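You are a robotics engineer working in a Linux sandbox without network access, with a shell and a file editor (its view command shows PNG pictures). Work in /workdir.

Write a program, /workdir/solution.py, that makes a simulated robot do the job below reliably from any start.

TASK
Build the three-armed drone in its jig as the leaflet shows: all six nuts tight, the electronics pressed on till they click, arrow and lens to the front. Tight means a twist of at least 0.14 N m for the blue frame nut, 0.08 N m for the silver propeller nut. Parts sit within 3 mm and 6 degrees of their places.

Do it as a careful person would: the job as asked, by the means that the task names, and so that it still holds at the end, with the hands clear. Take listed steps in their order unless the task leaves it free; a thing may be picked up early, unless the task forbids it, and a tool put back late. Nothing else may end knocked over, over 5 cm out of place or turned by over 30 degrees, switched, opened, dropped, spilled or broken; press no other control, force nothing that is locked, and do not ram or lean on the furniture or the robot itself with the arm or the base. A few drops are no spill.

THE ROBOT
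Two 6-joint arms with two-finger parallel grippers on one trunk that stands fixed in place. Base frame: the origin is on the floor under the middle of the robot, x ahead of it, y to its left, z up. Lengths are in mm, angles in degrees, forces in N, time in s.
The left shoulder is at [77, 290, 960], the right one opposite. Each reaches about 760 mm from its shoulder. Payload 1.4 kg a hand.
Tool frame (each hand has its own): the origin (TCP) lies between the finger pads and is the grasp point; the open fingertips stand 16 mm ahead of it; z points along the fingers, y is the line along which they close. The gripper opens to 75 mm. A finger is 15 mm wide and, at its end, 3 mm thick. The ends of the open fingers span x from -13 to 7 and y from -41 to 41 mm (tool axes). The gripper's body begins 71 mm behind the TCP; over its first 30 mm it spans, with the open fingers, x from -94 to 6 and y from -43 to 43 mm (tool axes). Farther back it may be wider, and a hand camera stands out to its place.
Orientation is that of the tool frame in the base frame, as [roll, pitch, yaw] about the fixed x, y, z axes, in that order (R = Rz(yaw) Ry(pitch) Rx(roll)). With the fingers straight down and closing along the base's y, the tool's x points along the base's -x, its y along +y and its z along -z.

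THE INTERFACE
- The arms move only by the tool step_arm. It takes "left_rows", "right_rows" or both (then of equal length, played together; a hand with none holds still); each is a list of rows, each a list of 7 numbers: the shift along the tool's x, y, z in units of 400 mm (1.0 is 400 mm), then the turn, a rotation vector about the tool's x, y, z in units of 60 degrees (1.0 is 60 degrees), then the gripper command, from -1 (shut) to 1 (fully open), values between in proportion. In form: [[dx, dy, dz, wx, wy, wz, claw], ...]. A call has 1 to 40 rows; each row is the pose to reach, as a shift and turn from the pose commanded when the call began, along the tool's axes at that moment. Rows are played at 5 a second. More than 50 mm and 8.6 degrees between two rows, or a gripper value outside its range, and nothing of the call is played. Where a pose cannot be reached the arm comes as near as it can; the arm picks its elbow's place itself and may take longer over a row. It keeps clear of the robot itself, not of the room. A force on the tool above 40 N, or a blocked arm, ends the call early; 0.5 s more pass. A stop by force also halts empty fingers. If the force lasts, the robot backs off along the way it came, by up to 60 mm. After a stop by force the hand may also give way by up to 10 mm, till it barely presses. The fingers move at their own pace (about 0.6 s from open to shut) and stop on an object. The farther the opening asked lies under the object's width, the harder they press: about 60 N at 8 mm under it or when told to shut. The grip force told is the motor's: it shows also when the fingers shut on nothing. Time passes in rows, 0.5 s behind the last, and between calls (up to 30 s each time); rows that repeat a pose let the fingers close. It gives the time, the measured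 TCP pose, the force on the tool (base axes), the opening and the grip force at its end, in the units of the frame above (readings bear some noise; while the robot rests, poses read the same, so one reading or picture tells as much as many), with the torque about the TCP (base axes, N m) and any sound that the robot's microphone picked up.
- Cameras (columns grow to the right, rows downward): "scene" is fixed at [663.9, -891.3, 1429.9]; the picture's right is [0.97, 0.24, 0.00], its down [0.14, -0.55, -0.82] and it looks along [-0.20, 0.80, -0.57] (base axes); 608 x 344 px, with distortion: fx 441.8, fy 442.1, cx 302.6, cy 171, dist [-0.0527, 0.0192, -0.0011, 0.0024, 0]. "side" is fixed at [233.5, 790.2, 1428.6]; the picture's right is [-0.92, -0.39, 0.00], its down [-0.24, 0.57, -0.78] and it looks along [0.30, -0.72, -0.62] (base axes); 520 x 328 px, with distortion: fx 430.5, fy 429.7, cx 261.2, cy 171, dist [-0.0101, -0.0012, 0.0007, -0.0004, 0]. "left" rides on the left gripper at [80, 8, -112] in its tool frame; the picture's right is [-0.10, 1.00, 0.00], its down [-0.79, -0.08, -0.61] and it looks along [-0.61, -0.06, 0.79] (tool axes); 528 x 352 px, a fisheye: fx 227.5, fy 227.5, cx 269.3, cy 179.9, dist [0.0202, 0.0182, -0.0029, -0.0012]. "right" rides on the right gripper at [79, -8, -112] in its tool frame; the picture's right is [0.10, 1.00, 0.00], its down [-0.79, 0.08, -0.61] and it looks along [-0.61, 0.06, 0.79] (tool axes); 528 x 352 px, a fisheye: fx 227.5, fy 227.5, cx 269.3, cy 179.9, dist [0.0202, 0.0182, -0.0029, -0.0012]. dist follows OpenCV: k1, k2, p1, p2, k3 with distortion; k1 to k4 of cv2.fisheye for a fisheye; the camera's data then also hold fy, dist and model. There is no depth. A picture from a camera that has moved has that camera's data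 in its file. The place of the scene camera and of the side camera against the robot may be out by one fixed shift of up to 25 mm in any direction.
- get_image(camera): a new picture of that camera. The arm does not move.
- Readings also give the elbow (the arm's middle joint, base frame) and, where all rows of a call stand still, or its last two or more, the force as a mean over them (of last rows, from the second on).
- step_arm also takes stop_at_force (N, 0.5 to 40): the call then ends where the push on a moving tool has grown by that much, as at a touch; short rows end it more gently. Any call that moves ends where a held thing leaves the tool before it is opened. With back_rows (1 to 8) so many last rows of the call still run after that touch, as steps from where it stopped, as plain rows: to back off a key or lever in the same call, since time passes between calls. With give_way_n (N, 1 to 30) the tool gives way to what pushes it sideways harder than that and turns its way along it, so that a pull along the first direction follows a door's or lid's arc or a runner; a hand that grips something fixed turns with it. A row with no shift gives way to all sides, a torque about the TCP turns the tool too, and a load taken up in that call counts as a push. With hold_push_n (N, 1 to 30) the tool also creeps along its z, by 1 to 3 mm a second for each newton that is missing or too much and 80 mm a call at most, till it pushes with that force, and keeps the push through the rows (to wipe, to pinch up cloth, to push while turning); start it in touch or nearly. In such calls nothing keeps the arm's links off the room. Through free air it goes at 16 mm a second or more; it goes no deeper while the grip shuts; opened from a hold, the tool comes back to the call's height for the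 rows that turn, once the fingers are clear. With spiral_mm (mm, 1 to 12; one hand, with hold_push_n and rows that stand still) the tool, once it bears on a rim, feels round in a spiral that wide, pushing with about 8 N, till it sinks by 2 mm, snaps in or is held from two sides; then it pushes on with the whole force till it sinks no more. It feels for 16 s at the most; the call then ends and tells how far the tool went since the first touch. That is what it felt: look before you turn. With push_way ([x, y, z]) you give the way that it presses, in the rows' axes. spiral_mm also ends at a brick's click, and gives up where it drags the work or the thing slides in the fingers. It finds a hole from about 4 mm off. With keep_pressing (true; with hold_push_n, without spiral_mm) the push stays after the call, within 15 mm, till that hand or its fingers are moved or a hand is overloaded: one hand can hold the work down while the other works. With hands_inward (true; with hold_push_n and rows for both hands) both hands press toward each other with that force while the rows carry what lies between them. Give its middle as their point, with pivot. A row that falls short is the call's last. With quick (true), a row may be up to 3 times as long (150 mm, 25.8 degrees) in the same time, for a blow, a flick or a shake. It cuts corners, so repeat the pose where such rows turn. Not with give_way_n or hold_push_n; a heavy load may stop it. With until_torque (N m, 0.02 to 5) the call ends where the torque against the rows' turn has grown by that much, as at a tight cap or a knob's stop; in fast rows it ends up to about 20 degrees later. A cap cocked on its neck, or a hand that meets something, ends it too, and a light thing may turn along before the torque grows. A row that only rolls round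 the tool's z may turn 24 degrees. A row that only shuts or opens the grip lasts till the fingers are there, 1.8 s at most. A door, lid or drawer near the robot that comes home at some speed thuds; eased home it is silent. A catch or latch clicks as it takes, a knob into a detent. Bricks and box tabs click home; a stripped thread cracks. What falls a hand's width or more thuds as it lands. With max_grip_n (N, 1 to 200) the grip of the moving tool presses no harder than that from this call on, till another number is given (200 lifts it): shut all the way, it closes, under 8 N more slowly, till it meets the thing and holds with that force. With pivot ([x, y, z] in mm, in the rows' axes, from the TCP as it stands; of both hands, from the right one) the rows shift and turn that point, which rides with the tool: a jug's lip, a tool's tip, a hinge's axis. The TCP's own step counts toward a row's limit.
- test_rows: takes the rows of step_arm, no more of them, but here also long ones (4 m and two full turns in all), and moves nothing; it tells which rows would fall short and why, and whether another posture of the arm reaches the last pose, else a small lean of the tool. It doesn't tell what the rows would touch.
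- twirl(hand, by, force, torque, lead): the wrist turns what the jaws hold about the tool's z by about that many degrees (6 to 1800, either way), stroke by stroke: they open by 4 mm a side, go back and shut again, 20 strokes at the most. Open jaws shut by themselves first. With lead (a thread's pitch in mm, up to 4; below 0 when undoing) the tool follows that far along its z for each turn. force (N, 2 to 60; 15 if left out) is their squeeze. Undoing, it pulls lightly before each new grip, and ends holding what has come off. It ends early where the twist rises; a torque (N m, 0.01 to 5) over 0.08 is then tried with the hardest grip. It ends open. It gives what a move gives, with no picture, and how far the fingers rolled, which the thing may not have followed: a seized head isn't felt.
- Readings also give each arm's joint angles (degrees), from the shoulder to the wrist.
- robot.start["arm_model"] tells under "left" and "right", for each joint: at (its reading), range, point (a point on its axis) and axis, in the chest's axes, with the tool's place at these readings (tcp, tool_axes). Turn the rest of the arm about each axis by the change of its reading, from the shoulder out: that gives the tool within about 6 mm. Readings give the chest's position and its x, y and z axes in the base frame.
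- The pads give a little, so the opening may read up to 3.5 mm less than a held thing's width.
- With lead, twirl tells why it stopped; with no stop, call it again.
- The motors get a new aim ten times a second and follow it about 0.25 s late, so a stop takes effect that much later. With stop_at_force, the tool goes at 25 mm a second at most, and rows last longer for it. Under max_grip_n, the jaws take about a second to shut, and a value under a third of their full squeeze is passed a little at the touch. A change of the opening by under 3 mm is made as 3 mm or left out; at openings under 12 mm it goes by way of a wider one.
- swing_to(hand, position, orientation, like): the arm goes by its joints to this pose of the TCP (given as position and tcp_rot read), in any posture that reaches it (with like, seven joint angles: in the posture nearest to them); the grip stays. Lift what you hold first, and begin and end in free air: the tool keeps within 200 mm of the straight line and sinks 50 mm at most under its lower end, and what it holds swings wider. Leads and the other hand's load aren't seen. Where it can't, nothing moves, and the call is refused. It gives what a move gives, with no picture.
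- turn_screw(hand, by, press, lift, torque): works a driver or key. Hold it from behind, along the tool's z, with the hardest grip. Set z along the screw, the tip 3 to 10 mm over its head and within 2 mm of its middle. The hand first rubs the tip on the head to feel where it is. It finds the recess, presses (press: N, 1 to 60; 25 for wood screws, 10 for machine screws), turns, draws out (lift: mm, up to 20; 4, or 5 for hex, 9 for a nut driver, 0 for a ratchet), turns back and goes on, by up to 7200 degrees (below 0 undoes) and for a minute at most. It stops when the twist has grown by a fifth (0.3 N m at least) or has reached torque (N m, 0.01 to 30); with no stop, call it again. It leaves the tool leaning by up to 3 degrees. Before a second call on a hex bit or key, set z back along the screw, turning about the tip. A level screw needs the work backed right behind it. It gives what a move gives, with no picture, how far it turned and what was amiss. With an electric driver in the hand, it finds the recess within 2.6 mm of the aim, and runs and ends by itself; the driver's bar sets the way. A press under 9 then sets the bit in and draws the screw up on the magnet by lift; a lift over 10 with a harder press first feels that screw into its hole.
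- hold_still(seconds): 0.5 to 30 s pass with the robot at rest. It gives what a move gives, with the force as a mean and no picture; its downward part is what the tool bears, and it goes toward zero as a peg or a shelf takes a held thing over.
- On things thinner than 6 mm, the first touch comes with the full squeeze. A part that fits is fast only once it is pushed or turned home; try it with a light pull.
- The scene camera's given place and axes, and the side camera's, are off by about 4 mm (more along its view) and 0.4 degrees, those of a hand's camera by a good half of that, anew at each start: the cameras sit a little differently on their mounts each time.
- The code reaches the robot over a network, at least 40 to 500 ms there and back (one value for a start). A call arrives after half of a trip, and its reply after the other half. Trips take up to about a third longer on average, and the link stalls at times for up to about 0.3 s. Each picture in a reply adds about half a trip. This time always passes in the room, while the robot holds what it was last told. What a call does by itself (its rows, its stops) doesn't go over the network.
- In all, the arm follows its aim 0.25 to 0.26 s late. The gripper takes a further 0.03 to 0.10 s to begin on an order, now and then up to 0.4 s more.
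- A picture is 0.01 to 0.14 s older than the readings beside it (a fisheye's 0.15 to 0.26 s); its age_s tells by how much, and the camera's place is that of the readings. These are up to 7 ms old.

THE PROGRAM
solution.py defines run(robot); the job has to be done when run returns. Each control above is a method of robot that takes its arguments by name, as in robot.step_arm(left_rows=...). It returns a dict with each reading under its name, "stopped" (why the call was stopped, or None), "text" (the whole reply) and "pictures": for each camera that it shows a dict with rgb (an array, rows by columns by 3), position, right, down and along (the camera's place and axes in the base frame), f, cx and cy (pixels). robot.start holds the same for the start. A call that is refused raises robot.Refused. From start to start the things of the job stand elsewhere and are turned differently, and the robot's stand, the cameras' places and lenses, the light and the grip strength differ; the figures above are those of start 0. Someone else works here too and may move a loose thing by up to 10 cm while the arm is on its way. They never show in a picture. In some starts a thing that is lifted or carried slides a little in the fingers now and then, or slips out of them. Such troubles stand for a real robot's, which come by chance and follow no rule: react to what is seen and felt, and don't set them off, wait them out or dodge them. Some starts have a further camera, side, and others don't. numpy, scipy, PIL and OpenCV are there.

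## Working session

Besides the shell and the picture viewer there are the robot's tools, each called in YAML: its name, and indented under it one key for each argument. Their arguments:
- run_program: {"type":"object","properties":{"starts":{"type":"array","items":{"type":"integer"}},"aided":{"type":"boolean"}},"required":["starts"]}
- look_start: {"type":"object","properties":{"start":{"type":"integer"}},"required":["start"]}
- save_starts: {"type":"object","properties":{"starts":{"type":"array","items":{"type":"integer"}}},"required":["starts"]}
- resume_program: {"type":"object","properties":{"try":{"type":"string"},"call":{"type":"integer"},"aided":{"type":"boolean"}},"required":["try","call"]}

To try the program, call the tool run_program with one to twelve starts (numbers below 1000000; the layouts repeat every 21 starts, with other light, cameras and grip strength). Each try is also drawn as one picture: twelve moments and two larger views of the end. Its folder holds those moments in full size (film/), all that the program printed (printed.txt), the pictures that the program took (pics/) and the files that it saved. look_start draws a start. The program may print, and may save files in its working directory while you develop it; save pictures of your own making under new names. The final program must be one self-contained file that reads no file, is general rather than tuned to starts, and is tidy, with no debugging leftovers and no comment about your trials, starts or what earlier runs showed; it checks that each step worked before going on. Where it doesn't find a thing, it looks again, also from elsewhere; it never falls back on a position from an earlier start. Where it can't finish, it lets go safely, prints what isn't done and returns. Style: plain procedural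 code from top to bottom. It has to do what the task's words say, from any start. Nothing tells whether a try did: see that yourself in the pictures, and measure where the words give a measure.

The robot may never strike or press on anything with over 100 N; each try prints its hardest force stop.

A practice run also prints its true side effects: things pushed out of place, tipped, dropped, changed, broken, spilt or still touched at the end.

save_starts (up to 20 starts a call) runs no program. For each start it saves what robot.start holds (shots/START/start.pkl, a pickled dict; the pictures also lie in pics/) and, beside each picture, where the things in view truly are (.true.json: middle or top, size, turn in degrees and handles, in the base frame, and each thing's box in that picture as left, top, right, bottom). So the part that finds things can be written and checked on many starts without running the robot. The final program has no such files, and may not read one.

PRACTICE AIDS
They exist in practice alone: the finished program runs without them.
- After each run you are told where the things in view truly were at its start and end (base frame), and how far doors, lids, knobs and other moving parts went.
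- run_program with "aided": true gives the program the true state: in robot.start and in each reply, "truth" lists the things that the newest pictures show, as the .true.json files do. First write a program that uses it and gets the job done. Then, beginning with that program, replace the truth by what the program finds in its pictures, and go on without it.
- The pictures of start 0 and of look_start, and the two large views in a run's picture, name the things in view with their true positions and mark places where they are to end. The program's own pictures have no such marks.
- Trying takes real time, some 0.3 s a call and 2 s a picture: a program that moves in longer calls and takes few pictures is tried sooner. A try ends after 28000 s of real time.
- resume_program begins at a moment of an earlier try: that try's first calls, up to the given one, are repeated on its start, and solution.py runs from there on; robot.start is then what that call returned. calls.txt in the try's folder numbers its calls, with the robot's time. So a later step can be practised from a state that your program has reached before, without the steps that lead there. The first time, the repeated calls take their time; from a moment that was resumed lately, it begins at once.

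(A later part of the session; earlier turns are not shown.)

```bash
cd /workdir && head -39 runs/012_start0/printed.txt
```

```text
(array([33.36, 73.42, 13.76, 71.36, 85.04, 12.42]), np.float64(-8.865485089408594))
2mm 866.2 [0.6 0.8 1.9] [ 0.05  1.31 -3.05  1.55] [-0.3, 0.2, 0.5]
2mm 864.2 [-2.8 -2.2 -8.5] [-0.02  2.38 -3.11  2.27] [1.0, 1.1, -0.2]
2mm 862.2 [-1.8 -1.5 -6. ] [-0.02  2.   -2.84  1.97] [0.5, 0.0, -0.2]
2mm 860.2 [-2.5 -1.2 -6.2] [ 0.05  0.75 -0.27  0.56] [2.2, 1.5, 0.2]
2mm 858.2 [-3.  -1.7 -6. ] [0.03 0.52 0.13 0.49] [0.1, 0.6, -0.5]
2mm 856.2 [-2.4 -2.5 -5.6] [-0.07  0.66 -0.24  0.72] [0.3, 1.1, -0.1]
2mm 854.2 [-2.1 -1.7 -5. ] [-0.    0.61 -0.24  0.58] [3.5, 1.0, -0.1]
2mm 852.2 [-2.9 -2.  -6. ] [-0.    0.51  0.14  0.48] [0.4, 0.8, -0.5]
2mm 850.2 [-2.6 -1.6 -5. ] [ 0.02  0.99 -1.03  1.18] [0.1, 0.6, 0.3]
2mm 848.2 [-3.4 -1.7 -4.7] [ 0.05  0.46 -0.04  0.72] [0.7, -0.1, -0.2]
2mm 846.2 [-2.9 -1.3 -4. ] [0.07 0.37 0.   0.57] [-0.3, 0.8, 0.0]
2mm 844.2 [-2.5 -2.7 -4.8] [-0.08  0.61 -0.33  0.85] [-1.7, -1.0, 0.2]
2mm 842.2 [-1.6 -1.  -2.7] [ 0.01  0.68 -0.86  0.91] [0.6, -0.7, -0.2]
2mm 840.2 [-3.7 -0.9 -5.9] [ 0.17  0.64 -0.13  0.66] [-3.3, -1.9, -0.1]
step 1 840.0 [-0.7  0.8  6.1] [ 0.15 -1.71  2.13 -1.  ] [0.3, 0.0, 0.6]
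   more 834.0 [-2.9  0.6  3.4] [ 0.25  0.23 -1.32  1.43] [0.7, -0.6, -0.7]
step 1 840.0 [1.5 1.6 8.6] [ 0.03 -2.07  2.42 -1.6 ] [-0.6, 0.2, 0.2]
   more 834.0 [-0.2  0.6  6.4] [ 0.06  1.05 -3.57  2.21] [0.6, 0.8, 0.0]
step 1 840.0 [-3.2 -1.9 -5.1] [ 0.02 -0.9   2.81 -1.08] [-0.8, 0.7, 0.0]
   more 834.0 [-2.  -0.2  1.4] [ 0.1  -2.95  5.63 -2.68] [2.0, 1.1, 0.0]
step 2.5 840.0 [-1.  -1.9  2.8] [-0.12 -3.81  7.08 -3.48] [-0.4, -0.1, -0.1]
   more 834.0 [ 1.1 -0.1  5. ] [-0.09 -1.35  1.68 -0.87] [-1.6, -1.0, 0.5]
step 2.5 840.0 [-1.6 -2.2 -1.7] [-0.06 -1.89  4.13 -1.9 ] [1.5, 2.7, 0.2]
   more 834.0 [0.4 0.3 3.1] [ 0.05 -0.22 -0.21  0.16] [-0.9, 0.2, 0.4]
step 2.5 840.0 [-0.3 -0.2  3.6] [ 0.03 -1.27  1.77 -0.89] [-1.2, 0.0, 0.2]
   more 834.0 [-4.1 -3.1 -6.6] [-0.01 -1.66  4.65 -1.74] [1.6, 1.4, -1.5]
step 5 840.0 [1.1 0.4 3.6] [-0.08 -3.11  5.61 -3.36] [-0.4, -1.1, -0.4]
   more 834.0 [3.1 2.9 4.7] [ 0.07  1.33 -3.57  1.1 ] [0.8, -0.1, -0.4]
step 5 840.0 [-2.7 -3.3 -1.5] [-0.15 -1.44  3.09 -0.95] [0.9, 1.1, -1.0]
   more 834.0 [-2.5 -2.6 -1.3] [-0.11 -0.78  1.73 -0.16] [2.0, 1.0, -0.1]
step 5 840.0 [ 3.6  0.8 10.5] [-0.13 -1.69  1.29 -1.25] [-0.4, 0.1, 0.5]
   more 834.0 [2.2 0.4 6. ] [-0.13  0.15 -1.55  0.65] [-0.6, 0.0, 0.0]
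step 10 840.0 [-3.2 -2.4 -6.2] [-0.01 -0.89  3.03 -1.2 ] [-0.4, 0.5, -1.6]
   more 834.0 [-3.3 -1.7 -5.2] [ 0.04 -2.03  5.15 -2.31] [2.2, 0.3, 0.4]
step 10 840.0 [-1.   0.5  4.6] [ 0.1  -3.07  5.22 -2.66] [-1.4, -1.4, 1.1]
   more 834.0 [-1.3 -1.1  1.5] [-0.02 -0.17 -0.05  0.53] [0.5, -0.2, -0.2]
step 10 840.0 [2.  0.9 4.7] [-0.02 -0.92  0.93 -1.03] [-0.3, -0.4, 0.2]
   more 834.0 [1.9 1.1 6.9] [-0.01  0.1  -1.64  0.71] [0.1, 0.2, -0.8]
```

```bash
cd /workdir && ls -la . src dev runs | head -120 && wc -l src/*.py dev/xlib2.py
```

```text
.:
total 68
drwxr-xr-x  8 agent agent  4096 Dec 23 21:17 .
drwxr-xr-x 22 root  root   4096 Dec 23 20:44 ..
drwxr-xr-x  2 agent agent  4096 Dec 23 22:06 dev
-rwxr-xr-x  1 agent agent    75 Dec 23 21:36 mk.sh
drwxr-xr-x  2 agent agent  4096 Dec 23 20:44 pics
drwxr-xr-x 16 agent agent  4096 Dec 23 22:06 runs
drwxr-xr-x 22 agent agent  4096 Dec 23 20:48 shots
-rw-r--r--  1 agent agent 27997 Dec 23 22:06 solution.py
drwxr-xr-x  2 agent agent  4096 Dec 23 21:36 src
drwxr-xr-x  3 agent agent  4096 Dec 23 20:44 start0

dev:
total 75988
drwxr-xr-x 2 agent agent     4096 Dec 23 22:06 .
drwxr-xr-x 8 agent agent     4096 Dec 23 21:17 ..
-rw-r--r-- 1 agent agent     3197 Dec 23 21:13 P.json
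-rw-r--r-- 1 agent agent     3628 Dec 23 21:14 P1.json
-rw-r--r-- 1 agent agent 77667484 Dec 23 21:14 ba.pkl
-rw-r--r-- 1 agent agent     6227 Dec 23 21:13 ba.py
-rw-r--r-- 1 agent agent    14212 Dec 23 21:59 cal0.pkl
-rw-r--r-- 1 agent agent     1137 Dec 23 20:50 e1.py
-rw-r--r-- 1 agent agent     2466 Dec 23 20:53 e2.py
-rw-r--r-- 1 agent agent     2086 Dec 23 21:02 e3.py
-rw-r--r-- 1 agent agent     2932 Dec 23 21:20 fba.py
-rw-r--r-- 1 agent agent      841 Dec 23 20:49 geo.py
-rw-r--r-- 1 agent agent     1524 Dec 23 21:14 kcal.py
-rw-r--r-- 1 agent agent     1712 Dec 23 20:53 kin.py
-rw-r--r-- 1 agent agent     1661 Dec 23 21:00 layouts.py
-rw-r--r-- 1 agent agent     1635 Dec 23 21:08 ld.py
-rw-r--r-- 1 agent agent     1921 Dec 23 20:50 lib0.py
-rw-r--r-- 1 agent agent     1228 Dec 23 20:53 lib1.py
-rw-r--r-- 1 agent agent     5497 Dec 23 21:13 pm.py
-rw-r--r-- 1 agent agent     1520 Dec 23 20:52 pnp0.py
-rw-r--r-- 1 agent agent      999 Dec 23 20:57 view.py
-rw-r--r-- 1 agent agent     1173 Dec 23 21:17 x1.py
-rw-r--r-- 1 agent agent     2419 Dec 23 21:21 x2.py
-rw-r--r-- 1 agent agent     1235 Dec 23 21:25 x3.py
-rw-r--r-- 1 agent agent      753 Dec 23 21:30 x4.py
-rw-r--r-- 1 agent agent      583 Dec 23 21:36 x5.py
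-rw-r--r-- 1 agent agent     1197 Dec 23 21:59 x6.py
-rw-r--r-- 1 agent agent      645 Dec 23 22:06 x7.py
-rw-r--r-- 1 agent agent     4883 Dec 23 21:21 xlib.py
-rw-r--r-- 1 agent agent     3843 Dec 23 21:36 xlib2.py

runs:
total 64
drwxr-xr-x 16 agent agent 4096 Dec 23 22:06 .
drwxr-xr-x  8 agent agent 4096 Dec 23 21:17 ..
drwxr-xr-x  3 agent agent 4096 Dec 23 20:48 002_start1
drwxr-xr-x  4 agent agent 4096 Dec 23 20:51 003_start0
drwxr-xr-x  4 agent agent 4096 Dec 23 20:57 004_start0
drwxr-xr-x  4 agent agent 4096 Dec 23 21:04 005_start2
drwxr-xr-x  4 agent agent 4096 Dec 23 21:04 005_start3
drwxr-xr-x  4 agent agent 4096 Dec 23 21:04 005_start6
drwxr-xr-x  4 agent agent 4096 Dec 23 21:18 006_start0
drwxr-xr-x  4 agent agent 4096 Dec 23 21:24 007_start0
drwxr-xr-x  4 agent agent 4096 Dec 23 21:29 008_start0
drwxr-xr-x  4 agent agent 4096 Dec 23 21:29 008_start5
drwxr-xr-x  4 agent agent 4096 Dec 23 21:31 009_start3
drwxr-xr-x  4 agent agent 4096 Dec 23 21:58 010_start0
drwxr-xr-x  4 agent agent 4096 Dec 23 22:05 011_start0
drwxr-xr-x  4 agent agent 4096 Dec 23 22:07 012_start0

src:
total 64
drwxr-xr-x 2 agent agent  4096 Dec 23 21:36 .
drwxr-xr-x 8 agent agent  4096 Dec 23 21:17 ..
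-rw-r--r-- 1 agent agent  1262 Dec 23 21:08 a_base.py
-rw-r--r-- 1 agent agent  3537 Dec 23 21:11 b_solids.py
-rw-r--r-- 1 agent agent  4994 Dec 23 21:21 c_models.py
-rw-r--r-- 1 agent agent 10095 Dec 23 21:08 d_vision.py
-rw-r--r-- 1 agent agent  2581 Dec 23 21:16 e_kinematics.py
-rw-r--r-- 1 agent agent  6852 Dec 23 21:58 f_motion.py
-rw-r--r-- 1 agent agent  7952 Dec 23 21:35 h_planning.py
-rw-r--r-- 1 agent agent  5173 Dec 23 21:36 i_handling.py
   52 src/a_base.py
   68 src/b_solids.py
   81 src/c_models.py
  182 src/d_vision.py
   47 src/e_kinematics.py
  155 src/f_motion.py
  144 src/h_planning.py
  105 src/i_handling.py
   53 dev/xlib2.py
  887 total
```

```bash
cd /workdir && cat src/a_base.py src/b_solids.py src/c_models.py
```

```text
import cv2
import numpy as np
from scipy.spatial.transform import Rotation

# ---------------------------------------------------------------- poses (4 x 4 matrices; mm and degrees)

UP = np.array([0.0, 0.0, 1.0])


def pose(place=(0, 0, 0), turn=(0, 0, 0)):
    """A pose from a place and a rotation vector."""
    out = np.eye(4)
    out[:3, :3] = cv2.Rodrigues(np.radians(np.array(turn, float)))[0]
    out[:3, 3] = place
    return out


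def inverse(a):
    out = np.eye(4)
    out[:3, :3] = a[:3, :3].T
    out[:3, 3] = -a[:3, :3].T @ a[:3, 3]
    return out


def carry(a, points):
    return np.asarray(points, float) @ a[:3, :3].T + a[:3, 3]


def turn_of(a):
    return Rotation.from_matrix(a[:3, :3]).as_rotvec(degrees=True)


def heading(a):
    return np.degrees(np.arctan2(a[1, 0] - a[0, 1], a[0, 0] + a[1, 1]))


def lean(a):
    return np.degrees(np.arccos(np.clip(a[2, 2], -1, 1)))


def about(point, shift=(0, 0, 0), turn=(0, 0, 0)):
    """The motion that turns about a point and then shifts."""
    return pose(np.add(point, shift), turn) @ pose(-np.asarray(point, float))


def unit(v):
    return v / (np.linalg.norm(v, axis=-1, keepdims=True) + 1e-12)


def wrap(angle, period=360.0):
    return (angle + period / 2) % period - period / 2


# ---------------------------------------------------------------- shapes, made of convex solids

def rect(x0, x1, y0, y1):
    return np.array([[x0, y0], [x1, y0], [x1, y1], [x0, y1]], float)


def disc(radius, x=0.0, y=0.0, corners=16):
    a = np.arange(corners) * 2 * np.pi / corners
    radius *= 2 / (1 + np.cos(np.pi / corners)) if corners > 8 else 1
    return np.c_[x + radius * np.cos(a), y + radius * np.sin(a)]


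def solid(outline, z0, z1, colour, top=None, at=None, trust=1.0):
    """A prism or frustum over a convex outline; trust is how much its edges count in a fit."""
    n = len(outline)
    top = outline if top is None else top
    v = np.r_[np.c_[outline, np.full(n, z0)], np.c_[top, np.full(n, z1)]]
    v = v if at is None else carry(at, v)
    i = np.arange(n)
    j = (i + 1) % n
    cap = np.cross(v[1] - v[0], v[2] - v[1])
    normals = unit(np.r_[np.cross(v[j + n] - v[i], v[i + n] - v[j]), [-cap, cap]])
    offsets = np.sum(normals * v[np.r_[i, 0, n]], 1)
    edges = np.r_[np.c_[i, j, i, np.full(n, n)], np.c_[i + n, j + n, i, np.full(n, n + 1)], np.c_[j, j + n, i, j]]
    middle = (v.min(0) + v.max(0)) / 2
    return dict(v=v, normals=normals, offsets=offsets, edges=edges, colour=np.array(colour, float), trust=trust,
                middle=middle, radius=np.linalg.norm(v - middle, axis=1).max())


def rod(radius, z0, z1, colour, x=0.0, y=0.0, top=None, **more):
    return solid(disc(radius, x, y), z0, z1, colour, None if top is None else disc(top, x, y), **more)


def shape(solids):
    """Solids with their edges packed into arrays."""
    return dict(solids=solids,
                a=np.concatenate([s["v"][s["edges"][:, 0]] for s in solids]),
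                b=np.concatenate([s["v"][s["edges"][:, 1]] for s in solids]),
                n1=np.concatenate([s["normals"][s["edges"][:, 2]] for s in solids]),
                n2=np.concatenate([s["normals"][s["edges"][:, 3]] for s in solids]),
                owner=np.concatenate([np.full(len(s["edges"]), k) for k, s in enumerate(solids)]),
                middle=np.array([s["middle"] for s in solids]), radius=np.array([s["radius"] for s in solids]),
                colour=np.array([s["colour"] for s in solids]), trust=np.array([s["trust"] for s in solids]))


def cast(bodies, eye, rays):
    """What each ray meets first among (shape, pose) bodies: distance, body, solid, normal and colour."""
    far = np.full(len(rays), np.inf)
    body, part = np.full(len(rays), -1), np.full(len(rays), -1)
    normal, colour = np.tile(UP, (len(rays), 1)), np.tile(np.array(MAT, float), (len(rays), 1))
    for b, (form, at) in enumerate(bodies):
        o, d = carry(inverse(at), eye), rays @ at[:3, :3]
        to = form["middle"] - o
        square = np.sum(to * to, 1) - form["radius"] ** 2
        near = (to @ d.T > np.sqrt(np.maximum(square, 0))[:, None]) | (square < 0)[:, None]
        for k in np.flatnonzero(near.any(1)):
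            s, i = form["solids"][k], np.flatnonzero(near[k])
            slope = d[i] @ s["normals"].T + 1e-12
            t = (s["offsets"] - s["normals"] @ o) / slope
            entry = np.where(slope < 0, t, -np.inf)
            face, t_in = entry.argmax(1), entry.max(1)
            hit = (t_in < np.where(slope > 0, t, np.inf).min(1)) & (t_in > 0) & (t_in < far[i])
            i = i[hit]
            far[i], body[i], part[i], colour[i] = t_in[hit], b, k, s["colour"]
            normal[i] = s["normals"][face[hit]] @ at[:3, :3].T
    return far, body, part, normal, colour * (0.74 + 0.26 * normal[:, 2:])

# ---------------------------------------------------------------- the kit (drone axes: x to the tail, z up)

MAT, WOOD, CARBON, STEEL = (128, 128, 128), (205, 178, 125), (58, 58, 60), (160, 160, 160)
BLUE, NAVY, RED, YELLOW, WHITE = (35, 95, 180), (45, 42, 110), (195, 40, 35), (215, 180, 30), (215, 215, 215)
GREEN, PURPLE, BRASS, BLACK, ORANGE = (35, 125, 60), (120, 70, 180), (160, 110, 35), (25, 25, 27), (230, 105, 35)
MAT_TOP = 742.0
STUDS = [(0, 44), (0, -44), (64, 0)]
PINS = [(0, 20), (0, -20), (40, 0)]
POCKETS = {"camera": (-76, 6, 8, 9.5), "battery": (-42, 0, 14, 27), "controller": (2, 0, 17, 17),
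           "receiver": (38, 15, 7, 9)}


def chamfered(x0, x1, y, c):
    return np.array([[x0 + c, -y], [x1 - c, -y], [x1, c - y], [x1, y - c], [x1 - c, y], [x0 + c, y], [x0, y - c], [x0, c - y]])


def peg(radius, z0, z1, colour, x=0.0, y=0.0, trust=0.5):
    return [rod(radius, z0, z1 - 2, colour, x, y, trust=trust), rod(radius, z1 - 2, z1, colour, x, y, radius / 2, trust=0)]


def bore(radius, z, x=0.0, y=0.0, trust=1.0):
    return rod(radius, z - 1, z + 0.05, (14, 14, 20), x, y, trust=trust)


def jig_shape():
    solids = [solid(rect(-64.2, 64.2, -36.3, 36.3), 0, 5, WOOD), solid(rect(-18.3, 18.3, -135.2, 135.2), 0, 5, WOOD),
              solid(rect(60, 155.2, -18.3, 18.3), 0, 5, WOOD),
              solid(chamfered(-61.8, 75.6, 29.8, 2.5), 27.5, 30, CARBON), solid(rect(-11.8, 11.8, -55.7, 55.7), 27.5, 30, CARBON)]
    solids += [solid(rect(x - 10, x + 10, y - 10, y + 10), 5, 30, WOOD) for x, y in ((0, 118), (0, -118), (138.2, 0))]
    solids += [solid(rect(x - 8.2, x + 8.2, y - 8.2, y + 8.2), 5, 27.5, (135, 135, 130), trust=0.3)
               for x in (-50, 50) for y in (-22, 22)]
    for stud, pin in zip(STUDS, PINS):
        solids += peg(2.5, 30, 55.5, STEEL, *stud) + [rod(2, 30, 38.4, STEEL, *pin, trust=0.4)]
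    return shape(solids)


def plate_shape():
    solids = [solid(rect(-89.9, 75.9, -29.9, 29.9), 0, 2.5, CARBON), solid(rect(-11.9, 11.9, -55.9, 55.9), 0, 2.5, CARBON),
              *peg(2, 2.5, 36, BLACK, 38, -19, 1), rod(4.2, 2.5, 6, BRASS, -78, -21), rod(2.5, 6, 14.5, BRASS, -78, -21)]
    solids += [bore(2.5, 2.5, x, y, 0.3) for x, y in STUDS]
    for x, y, a, b in POCKETS.values():
        a, b = a + 0.5, b + 0.5
        solids += [solid(side, 2.5, 6, (84, 84, 88), trust=0.3) for side in (
            rect(x - a - 1.8, x - a, y - b - 1.8, y + b + 1.8), rect(x + a, x + a + 1.8, y - b - 1.8, y + b + 1.8),
            rect(x - a, x + a, y - b - 1.8, y - b), rect(x - a, x + a, y + b, y + b + 1.8))]
    return shape(solids)


def propeller_shape():
    half = np.array([[5, 4.7], [15, 7.3], [27, 7.6], [40, 6.1], [47, 4.1], [50.5, 1]])
    blade = np.r_[half * [1, -1], half[::-1]]
    return shape([rod(7, 0, 8, ORANGE), bore(2, 8)] + [
        solid(blade, -0.4, 0.4, ORANGE, at=pose(turn=[0, 0, a]) @ pose([0, 0, 3.5], [17, 0, 0])) for a in (0, 180)])


SHAPES = {
    "jig": jig_shape(), "plate": plate_shape(), "propeller": propeller_shape(),
    "arm": shape([solid(rect(-32, 74, -7, 7), 0, 8.8, NAVY), rod(13.3, 0, 8.8, NAVY, 82), rod(10.5, 8.8, 21.5, BLACK, 82, trust=0.3),
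                  rod(11.6, 21.5, 24.4, RED, 82), *peg(2.6, 24.4, 43.5, STEEL, 82), solid(rect(29.8, 54, -5.9, 5.9), 8.8, 12.8, RED),
                  solid(rect(40.3, 44.1, -7.1, 7.1), 0, 13.4, YELLOW), bore(2.1, 8.8), bore(2.1, 8.8, -24)]),
    "frame nut": shape([rod(8.8, 0, 12, BLUE), bore(2.1, 12)]),
    "propeller nut": shape([rod(8.1, 0, 11, (150, 145, 138)), rod(8.1, 11, 16, (165, 160, 152), top=5.5),
                            rod(5.5, 16, 19, (175, 170, 162), top=1.5)]),
    "controller": shape([solid(chamfered(-17, 17, 17, 1.5), 0, 14, WHITE), solid(rect(-0.5, 11.3, -3.6, 3.6), 13, 14.1, RED),
                         solid(np.array([[-12.7, 0], [-0.5, -10.4], [-0.5, 10.4]]), 13, 14.1, RED)]),
    "battery": shape([solid(chamfered(-13.8, 13.8, 26.6, 1), 0, 17.5, YELLOW)]),
    "camera": shape([solid(rect(-8, 8, -9.3, 9.3), 0, 20, RED), rod(5.5, 8, 17.3, (35, 35, 35), at=pose([0, 0, 13], [0, -90, 0]))]),
    "receiver": shape([solid(rect(-6.8, 6.8, -8.8, 8.8), 0, 14, GREEN)]),
    "antenna": shape([rod(5.7, 0, 8, BRASS), rod(1.8, 8, 36.5, BLACK), rod(7.3, 36.5, 48, PURPLE), rod(7.3, 48, 51, PURPLE, top=4, trust=0.3)]),
    "GPS": shape([rod(5.3, 0, 10, BLACK), rod(12.7, 10, 16, (35, 35, 35)), rod(12.7, 16, 19.5, (40, 40, 40), top=9.7)]),
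}


def finger_shape(opening):
    """The two fingers as the cameras show them, and the gripper's body, in the tool's axes."""
    solids = [solid(rect(-94, 14, -62, 62), -130, -62, (62, 62, 62), trust=0)]
    for side in (1, -1):
        tip, waist, root = (rect(x, 6.8, *sorted((side * (opening / 2 + a), side * (opening / 2 + b))))
                            for x, a, b in ((-4.3, 0, 2.1), (-25.3, 0, 6.9), (-66, 3.1, 29)))
        solids += [solid(waist, -12.8, 13.9, (62, 62, 62), tip), solid(root, -62, -12.8, (62, 62, 62), waist, trust=0.3)]
    return shape(solids)
```

```bash
cd /workdir && cat src/d_vision.py src/e_kinematics.py src/f_motion.py
```

```text
# ---------------------------------------------------------------- pictures, and fitting shapes to them

TINTS = np.array([[1 / 3, 1 / 3, 1 / 3], [0.9, -0.9, 0.0], [0.45, 0.45, -0.9]])


def make_view(picture):
    """A picture with its camera pose, balanced so that the mat is mid grey, as brightness and two tints."""
    at = np.eye(4)
    at[:3, :3] = Rotation.from_matrix(np.c_[picture["right"], picture["down"], picture["along"]]).as_matrix()
    at[:3, 3] = picture["position"]
    view = dict(at=at, f=np.array([picture["f"], picture.get("fy", picture["f"])]),
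                c=np.array([picture["cx"], picture["cy"]]), k=np.array(picture.get("dist", np.zeros(5)), float),
                fisheye=picture.get("model") == "fisheye", hand=None, near=[])
    rgb = picture["rgb"].astype(np.float32)
    flat = rgb[::4, ::4].reshape(-1, 3)
    level = flat.mean(1)
    rays = unproject(view, np.mgrid[0:rgb.shape[0]:4, 0:rgb.shape[1]:4][::-1].reshape(2, -1).T)
    pale = flat[(level > 70) & (level < 235) & (np.ptp(flat, axis=1) < 0.25 * level) & (rays[:, 2] < -0.25)]
    grey = np.median(pale, 0) if len(pale) > 50 else np.array(MAT)
    view["rgb"] = rgb * np.float32(MAT / grey)
    view["tints"] = cv2.GaussianBlur(view["rgb"] @ np.float32(TINTS.T), (0, 0), 0.5)
    return view


def project(view, points):
    p, k = carry(inverse(view["at"]), points), view["k"]
    if view["fisheye"]:
        r = np.hypot(p[..., 0], p[..., 1]) + 1e-9
        a = np.minimum(np.arctan2(r, p[..., 2]), 1.5)
        xy = p[..., :2] * (a * np.polyval(np.r_[k[3::-1], 1], a * a) / r)[..., None]
    else:
        x, y = np.moveaxis(np.clip(p[..., :2] / np.maximum(p[..., 2:], 1), -1.2, 1.2), -1, 0)
        r = x * x + y * y
        g = 1 + r * (k[0] + r * (k[1] + r * k[4]))
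        xy = np.stack([x * g + 2 * k[2] * x * y + k[3] * (r + 2 * x * x),
                       y * g + 2 * k[3] * x * y + k[2] * (r + 2 * y * y)], -1)
    return xy * view["f"] + view["c"]


def unproject(view, pixels):
    xy, k = (np.reshape(pixels, (-1, 2)) - view["c"]) / view["f"], view["k"]
    if view["fisheye"]:
        r, a = np.linalg.norm(xy, axis=1) + 1e-9, np.linspace(0, 1.5, 600)
        a = np.interp(r, a * np.polyval(np.r_[k[3::-1], 1], a * a), a)
        rays = np.c_[xy * (np.sin(a) / r)[:, None], np.cos(a)]
    else:
        rays = unit(np.c_[cv2.undistortPoints(xy[:, None], np.eye(3), k)[:, 0], np.ones(len(xy))])
    return rays @ view["at"][:3, :3].T


def in_picture(view, pixels, margin=4):
    high, wide = view["rgb"].shape[:2]
    inside = (pixels > margin).all(-1) & (pixels[..., 0] < wide - 1 - margin) & (pixels[..., 1] < high - 1 - margin)
    return inside & (np.linalg.norm(pixels - [wide / 2, high / 2], axis=-1) < (wide / 2 - 12 if view["fisheye"] else wide))


def sample(image, pixels):
    grid = np.float32(pixels).reshape(len(pixels), -1, 2)
    return cv2.remap(image, grid, None, cv2.INTER_LINEAR, borderMode=cv2.BORDER_REPLICATE).reshape(
        pixels.shape[:-1] + image.shape[2:])


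def outline(view, form, at, others=(), spacing=2.0, most=900):
    """Points on the edges of a shape that the view should show, with the step in colour to expect across each."""
    eye = view["at"][:3, 3]
    to = carry(inverse(at), eye) - form["a"]
    f1, f2 = np.sum(form["n1"] * to, 1) > 0, np.sum(form["n2"] * to, 1) > 0
    crease = f1 & f2 & (np.sum(form["n1"] * form["n2"], 1) < 0.6)
    e = np.flatnonzero(((f1 != f2) | crease) & (form["trust"][form["owner"]] > 0))
    length = np.linalg.norm(form["b"][e] - form["a"][e], axis=1) / np.linalg.norm(to[e], axis=1) * view["f"][0]
    ends = np.cumsum(length)
    marks = np.arange(0.3, ends[-1], max(spacing, ends[-1] / most))
    k = np.searchsorted(ends, marks)
    e, share = e[k], 1 - (ends[k] - marks) / length[k]
    local = form["a"][e] + share[:, None] * (form["b"][e] - form["a"][e])
    points, along = carry(at, local), unit(form["b"][e] - form["a"][e]) @ at[:3, :3].T
    pixels, far = project(view, points), np.linalg.norm(points - eye, axis=1)
    across = unit(np.cross(points - eye, along)) * (0.7 * far / view["f"][0])[:, None]
    tangent = unit(project(view, points + 0.1 * along) - pixels)
    normal = np.c_[-tangent[:, 1], tangent[:, 0]]
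    normal *= np.sign(np.sum(normal * (project(view, points + across) - pixels), 1))[:, None]
    met = cast([(form, at), *view["near"], *others], eye, unit(np.r_[points - across, points + across] - eye))
    depth, body, part, facing, colour = [m.reshape((2, len(e)) + m.shape[1:]) for m in met]
    own = (body == 0) & (part == form["owner"][e])
    hidden = ~own & (depth < far - 2.5)
    plain = (np.abs(colour[0] - colour[1]).max(1) < 5) & (np.sum(facing[0] * facing[1], 1) > 0.8) & (body >= 0).all(0)
    keep = own.any(0) & ~hidden.any(0) & ~plain & in_picture(view, pixels)
    found = dict(edge=e, share=share, local=local, pixels=pixels, normal=normal, trust=form["trust"][form["owner"][e]],
                 before=colour[0] @ TINTS.T, after=colour[1] @ TINTS.T, inside=(body == 0).T, open=(body < 0).any(0))
    return {name: values[keep] for name, values in found.items()}


def edge_strength(step, level, edges):
    """How well steps in colour (points x ... x 3) answer the expected ones."""
    form = (len(step),) + (1,) * (step.ndim - 2)
    want = (edges["after"] - edges["before"]).reshape(form + (3,))
    sure = np.clip((np.linalg.norm(want, axis=-1) - 15) / 35, 0, 0.9)
    agree = np.maximum(np.sum(step * unit(want), -1), 0)
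    return (sure * agree + 0.7 * (1 - sure) * np.linalg.norm(step, axis=-1)) * 150 / (level + 50)


def find_edges(view, edges, reach):
    """For each outline point, how far along its normal the picture shows the edge, and how clearly."""
    t = np.arange(-reach - 1, reach + 1.01, 0.5)
    line = sample(view["tints"], edges["pixels"][:, None] + t[:, None] * edges["normal"][:, None])
    strength = edge_strength(line[:, 2:] - line[:, :-2], line[:, 1:-1, 0], edges)
    left, mid, right, t = strength[:, :-2], strength[:, 1:-1], strength[:, 2:], t[2:-2]
    peaks = np.where((mid >= left) & (mid > right), np.sqrt(mid) * np.exp(-0.5 * (t / (0.7 * reach)) ** 2), 0)
    i, k = np.arange(len(peaks)), peaks.argmax(1)
    left, mid, right = left[i, k], mid[i, k], right[i, k]
    fine = np.clip(0.25 * (right - left) / (2 * mid - left - right + 1e-6), -0.3, 0.3)
    return t[k] + fine, np.where(peaks[i, k] > 0, np.clip((mid - 2.5) / 9, 0, 1), 0)


def edge_rates(view, points, normal, pivot):
    """How far edge points move along their normals for each mm of shift and degree of turn about the pivot."""
    base = project(view, points)
    rate = np.stack([np.sum((project(view, points + 0.05 * d) - base) * normal, 1) / 0.05 for d in np.eye(3)], 1)
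    return np.c_[rate, np.radians(np.cross(points - pivot, rate))]


def fit(views, form, at, slack, others=(), reaches=(4, 2.5, 1.5), pivot=None, prior=None, axes=np.eye(3)):
    """The pose at which a shape's edges lie on those in the views, the share that do, and the pose's covariance.

    slack holds how far (three mm, three degrees, along axes, about the pivot) the pose may lie from the prior.
    """
    prior = at if prior is None else prior
    pivot = prior[:3, 3] if pivot is None else pivot
    frame = np.kron(np.eye(2), axes)
    stiff = frame @ np.diag(1 / np.square(np.maximum(slack, 1e-3))) @ frame.T
    moved = at @ inverse(prior)
    x = np.r_[carry(moved, pivot) - pivot, turn_of(moved)]
    share, normal_matrix = 0.0, stiff
    for reach in reaches:
        rates, gaps, clear, trust = [], [], [], []
        for view in views:
            edges = outline(view, form, at, others)
            if len(edges["edge"]) > 3:
                gap, seen = find_edges(view, edges, reach)
                rates.append(edge_rates(view, carry(at, edges["local"]), edges["normal"], pivot + x[:3]))
                gaps.append(gap), clear.append(seen), trust.append(edges["trust"])
        if not rates:
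            return at, 0.0, np.linalg.inv(stiff)
        rates, gaps, clear, trust = map(np.concatenate, (rates, gaps, clear, trust))
        step = np.zeros(6)
        for scale in np.geomspace(0.6 * reach, max(0.15 * reach, 0.35), 6):
            weight = clear * trust / (1 + ((gaps - rates @ step) / scale) ** 2) ** 2 / max(0.5, scale) ** 2
            normal_matrix = (rates.T * weight) @ rates + stiff
            step = np.linalg.solve(normal_matrix, (rates.T * weight) @ gaps - stiff @ x)
        x = x + step
        at = about(pivot, x[:3], x[3:]) @ prior
        share = np.sum(trust * np.minimum(2 * clear, 1) * (np.abs(gaps - rates @ step) < 0.9)) / np.sum(trust)
    return at, share, np.linalg.inv(normal_matrix)


def slide(view, form, at, span, others=(), rolls=(0,)):
    """The shape's pose after the turn about the camera that best lays its outline on the picture."""
    eye, best = view["at"][:3, 3], (-1, at)
    edges = outline(view, form, at, others, most=450)
    if len(edges["edge"]) < 8:
        return at
    stride = 1.0 if span < 12 else 2.0
    soft = cv2.GaussianBlur(view["tints"], (0, 0), 0.6 * stride)
    points = carry(at, edges["local"])
    centre = points.mean(0)
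    sight = unit(centre - eye)
    side = unit(np.cross(sight, view["at"][:3, 1]))
    basis = np.array([side, np.cross(sight, side)]) * np.degrees(1 / view["f"][0])
    flow = np.stack([project(view, carry(about(eye, turn=b), points)) - edges["pixels"] for b in basis], 1)
    line = np.arange(-span, span + 0.1, stride)
    grid = np.stack(np.meshgrid(line, line), -1).reshape(-1, 2)
    for roll in rolls:
        rolled = about(eye, turn=sight * roll)
        spots = project(view, carry(rolled, points))[:, None] + grid @ flow
        a, b = (sample(soft, spots + s * stride * edges["normal"][:, None]) for s in (-0.8, 0.8))
        score = edges["trust"] @ np.tanh(edge_strength(b - a, (a[..., 0] + b[..., 0]) / 2, edges) / 30)
        score *= 1 - 0.12 * np.sum(grid ** 2, 1) / span ** 2
        if score.max() > best[0]:
            best = (score.max(), about(eye, turn=grid[score.argmax()] @ basis) @ rolled @ at)
    return best[1]


# ---------------------------------------------------------------- the arms' geometry

HANDS = ("left", "right")
SHOULDER = {"left": np.array([60.0, 300, 960]), "right": np.array([60.0, -300, 960])}
UPPER, FORE, BEND, WRIST, HAND, STEP = 264.0, 252.24, 13.76, 74.0, 166.6, 44.0


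def tool_at(place, yaw=0.0, pitch=0.0):
    """The tool pose with level closing line whose fingers point down, and by pitch toward the heading yaw."""
    return pose(place, [0, 0, yaw]) @ pose(turn=[0, 180 - pitch, 0])


def joints_for(hand, at):
    """Joint angles for tool poses (... x 4 x 4), and how many mm of stretch the arm has left."""
    x, z = at[..., :3, 0], at[..., :3, 2]
    w = at[..., :3, 3] - STEP * x - HAND * z - SHOULDER[hand]
    swing = np.arctan2(w[..., 1], w[..., 0])
    out = np.stack([np.cos(swing), np.sin(swing), 0 * swing], -1)
    across = np.cross(UP, out)
    dip = np.arctan2(np.sum(z * out, -1), z[..., 2]) % (2 * np.pi)
    r, h = np.hypot(w[..., 0], w[..., 1]) - 20 - WRIST * np.sin(dip), w[..., 2] - WRIST * np.cos(dip)
    elbow = np.arccos(np.clip((r * r + h * h - UPPER ** 2 - FORE ** 2) / (2 * UPPER * FORE), -1, 1))
    lift = np.arctan2(r, h) - np.arctan2(FORE * np.sin(elbow), UPPER + FORE * np.cos(elbow))
    x0 = np.cos(dip)[..., None] * out - np.sin(dip)[..., None] * UP
    roll = np.arctan2(np.sum(x * np.cross(z, x0), -1), np.sum(x * x0, -1))
    q = np.stack([swing, lift, elbow, dip - lift - elbow, np.arcsin(np.clip(np.sum(z * across, -1), -1, 1)), roll], -1)
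    return np.degrees(q) + [0, 0, BEND, -BEND, 90, 0], UPPER + FORE - np.hypot(r, h)


def tool_for(hand, q):
    swing, lift, elbow, wrist, sway, roll = np.radians(q)
    out, across = np.array([np.cos(swing), np.sin(swing), 0]), np.array([-np.sin(swing), np.cos(swing), 0])
    upper, fore, last = (np.sin(a) * out + np.cos(a) * UP for a in (lift, lift + elbow - np.radians(BEND), lift + elbow + wrist))
    z, x0 = np.sin(sway) * last - np.cos(sway) * across, np.cross(across, last)
    x = np.cos(roll) * x0 + np.sin(roll) * np.cross(z, x0)
    at = np.eye(4)
    at[:3, :3] = np.c_[x, np.cross(z, x), z]
    at[:3, 3] = SHOULDER[hand] + 20 * out + UPPER * upper + FORE * fore + WRIST * last + HAND * z + STEP * x
    return at


def ease(hand, at):
    """How much room (about mm or degrees) tool poses leave to the arm's limits; below 0 they are out of reach."""
    q, stretch = joints_for(hand, at)
    return np.min([stretch, 88 - abs(q[..., 3]), 85 - abs(q[..., 4] - 90), 118 - abs(q[..., 5]), 165 - q[..., 2],
                   100 - abs(q[..., 0]), q[..., 1] + 40], 0)

# ---------------------------------------------------------------- moving and looking with a hand
# The readings differ from the true pose by joint offsets and sag. These are learnt from pictures of the jig.

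OFFSETS = np.array([0, 0, 0, 0, 0, 0, 0.7, -0.4, 0.5])
OFFSETS_SPREAD = np.array([1.5, 1.5, 1.5, 2.5, 2.5, 2, 0.7, 0.7, 0.7])
PLAY = np.array([0.15, 0.12, 0.15, 0.25, 0.25, 0.3])


def gap(a, b):
    """Shift and turn from pose b to pose a."""
    return np.r_[a[:3, 3] - b[:3, 3], turn_of(a @ inverse(b))]


def raised(at, height):
    return pose([0, 0, height]) @ at


def take_readings(job, reply):
    for hand in HANDS:
        if hand + "_position" in reply:
            read = pose(reply[hand + "_position"])
            read[:3, :3] = Rotation.from_euler("xyz", reply[hand + "_tcp_rot"], degrees=True).as_matrix()
            job[hand].update(read=read, width=reply[hand + "_gripper_width"], force=np.array(reply[hand + "_ft_force"]),
                             torque=np.array(reply[hand + "_wrist_torque"]))


def joint_errors(q, offsets):
    wrist = 0.5 * np.sin(np.radians(q[1] + q[2] + q[3]))
    elbow = 0.63 * np.sin(np.radians(q[1] + q[2] - BEND)) + wrist
    return offsets[:6] + np.r_[0, offsets[6:] * [0.66 * np.sin(np.radians(q[1])) + elbow, elbow, 2 * wrist], 0, 0]


def true_pose(job, hand, read=None, offsets=None):
    read = job[hand]["read"] if read is None else read
    q = joints_for(hand, read)[0]
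    errors = joint_errors(q, job[hand]["offsets"] if offsets is None else offsets)
    return tool_for(hand, q + errors) @ inverse(tool_for(hand, q)) @ read


def wish(job, hand):
    """The true pose that the present command stands for."""
    return true_pose(job, hand, job[hand]["aim"])


def command_for(job, hand, at):
    q = read = joints_for(hand, at)[0]
    for _ in range(2):
        read = q - joint_errors(read, job[hand]["offsets"])
    return tool_for(hand, read)


def line(a, b, step=40.0, turn=7.0):
    """Poses in a straight line from a (left out) to b."""
    way = gap(b, a)
    n = int(max(np.linalg.norm(way[:3]) / step, np.linalg.norm(way[3:]) / turn)) + 1
    return [about(a[:3, 3], way[:3] * k / n, way[3:] * k / n) @ a for k in range(1, n + 1)]


def move(job, hand, poses, opening=None, **options):
    """Plays true tool poses as rows. Tells whether all were played; the replies' text is kept in job["heard"]."""
    arm = job[hand]
    arm["opening"] = arm["opening"] if opening is None else opening
    aims = [arm["aim"]]
    for at in poses:
        aims += line(aims[-1], command_for(job, hand, at), 48, 8.3)
    for first in range(1, len(aims), 40):
        steps = [inverse(arm["aim"]) @ aim for aim in aims[first:first + 40]]
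        rows = [np.r_[s[:3, 3] / 400, turn_of(s) / 60, np.clip(arm["opening"] / 37.5 - 1, -1, 1)].tolist() for s in steps]
        reply = job["robot"].step_arm(**{hand + "_rows": rows}, **options)
        take_readings(job, reply)
        job["heard"] += reply["text"]
        if reply["stopped"] or any("out of reach" in name for name in reply):
            arm["aim"] = arm["read"]
            return False
        arm["aim"] = aims[first + len(steps) - 1]
    return True


def slide_to(job, hand, at, step=40.0, rest=0, **options):
    return move(job, hand, line(wish(job, hand), at, step) + [at] * rest, **options)


def set_opening(job, hand, opening, **options):
    move(job, hand, [wish(job, hand)] * 3, opening, **options)


def find_mount(job, hand, picture):
    """The camera's pose on its hand, corrected by where the picture shows the fingers."""
    view, fingers = make_view(picture), finger_shape(job[hand]["width"])
    view["at"] = inverse(job[hand]["read"]) @ view["at"]
    at, share, _ = fit([view], fingers, slide(view, fingers, np.eye(4), 8), [2, 2, 3, 0.25, 0.25, 0.25], reaches=(4, 3, 2, 1.5),
                       pivot=view["at"][:3, 3], prior=np.eye(4), axes=view["at"][:3, :3])
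    return inverse(at) @ view["at"] if share > 0.4 else view["at"]


def place_view(job, view, tool):
    arm = job[view["hand"]]
    view.update(tool=tool, at=tool @ arm["mount"], near=[(finger_shape(view["width"]), tool)])


def snap(job, hand, picture=None):
    """A picture of a hand's camera, placed by the readings."""
    view = make_view(picture or job["robot"].get_image(camera=hand)["pictures"][hand])
    view.update(hand=hand, read=job[hand]["read"], width=job[hand]["width"], anchored=False)
    place_view(job, view, true_pose(job, hand))
    return view


def bodies(job, *left_out, near=None, radius=260):
    """Shapes and poses of the jig and of the parts that stand somewhere."""
    out = [(SHAPES[p["kind"]], p["at"]) for p in job["parts"] if p["state"] in ("loose", "fitted")
           and not any(p is q for q in left_out) and (near is None or np.linalg.norm(p["at"][:3, 3] - near) < radius)]
    return [(SHAPES["jig"], job["jig"])] + out


def carried(job, view):
    part = job[view["hand"]]["held"]
    return [(SHAPES[part["kind"]], view["tool"] @ part["grip"])] if part else []


def rates_of(function, x):
    base = function(x)
    return np.array([gap(function(x + 0.01 * d), base) / 0.01 for d in np.eye(len(x))]).T


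def joint_play(job, view):
    rates = rates_of(lambda q: tool_for(view["hand"], q), joints_for(view["hand"], view["read"])[0]) * PLAY
    return rates @ rates.T + np.diag([0.3, 0.3, 0.3, 0.03, 0.03, 0.03])


def sight_jig(job, view, wide=False):
    """The tool pose at which the jig lies on a picture and its covariance, or None."""
    form, at, others = SHAPES["jig"], job["jig"], bodies(job, near=job["jig"][:3, 3])[1:] + carried(job, view)
    if len(outline(view, form, at, others)["edge"]) < 90:
        return None
    start = slide(view, form, at, *((36, others, (-5, -2.5, 0, 2.5, 5)) if wide else (8, others)))
    found, share, cov = fit([view], form, start, [12, 12, 12, 5, 5, 5] if wide else [2, 2, 2, 0.7, 0.7, 0.7], others,
                            (8, 6, 4, 3, 2, 1.5) if wide else (4, 3, 2, 1.5), view["tool"][:3, 3], at)
    return (at @ inverse(found) @ view["tool"], 6 * cov) if share > 0.5 else None


def observe(job, hand, learn=True):
    """A picture of a hand's camera, placed by the jig where it shows; that also refines the hand's offsets."""
    view, arm = snap(job, hand), job[hand]
    sighted = sight_jig(job, view)
    if sighted:
        if learn:
            rates = rates_of(lambda x: true_pose(job, hand, offsets=x), arm["offsets"])
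            doubt = arm["doubt"] + np.diag(np.square(0.05 * OFFSETS_SPREAD))
            gain = doubt @ rates.T @ np.linalg.inv(rates @ doubt @ rates.T + sighted[1] + joint_play(job, view))
            arm.update(offsets=arm["offsets"] + gain @ gap(sighted[0], view["tool"]), doubt=doubt - gain @ rates @ doubt)
        place_view(job, view, sighted[0])
        view["anchored"] = True
    return view
```

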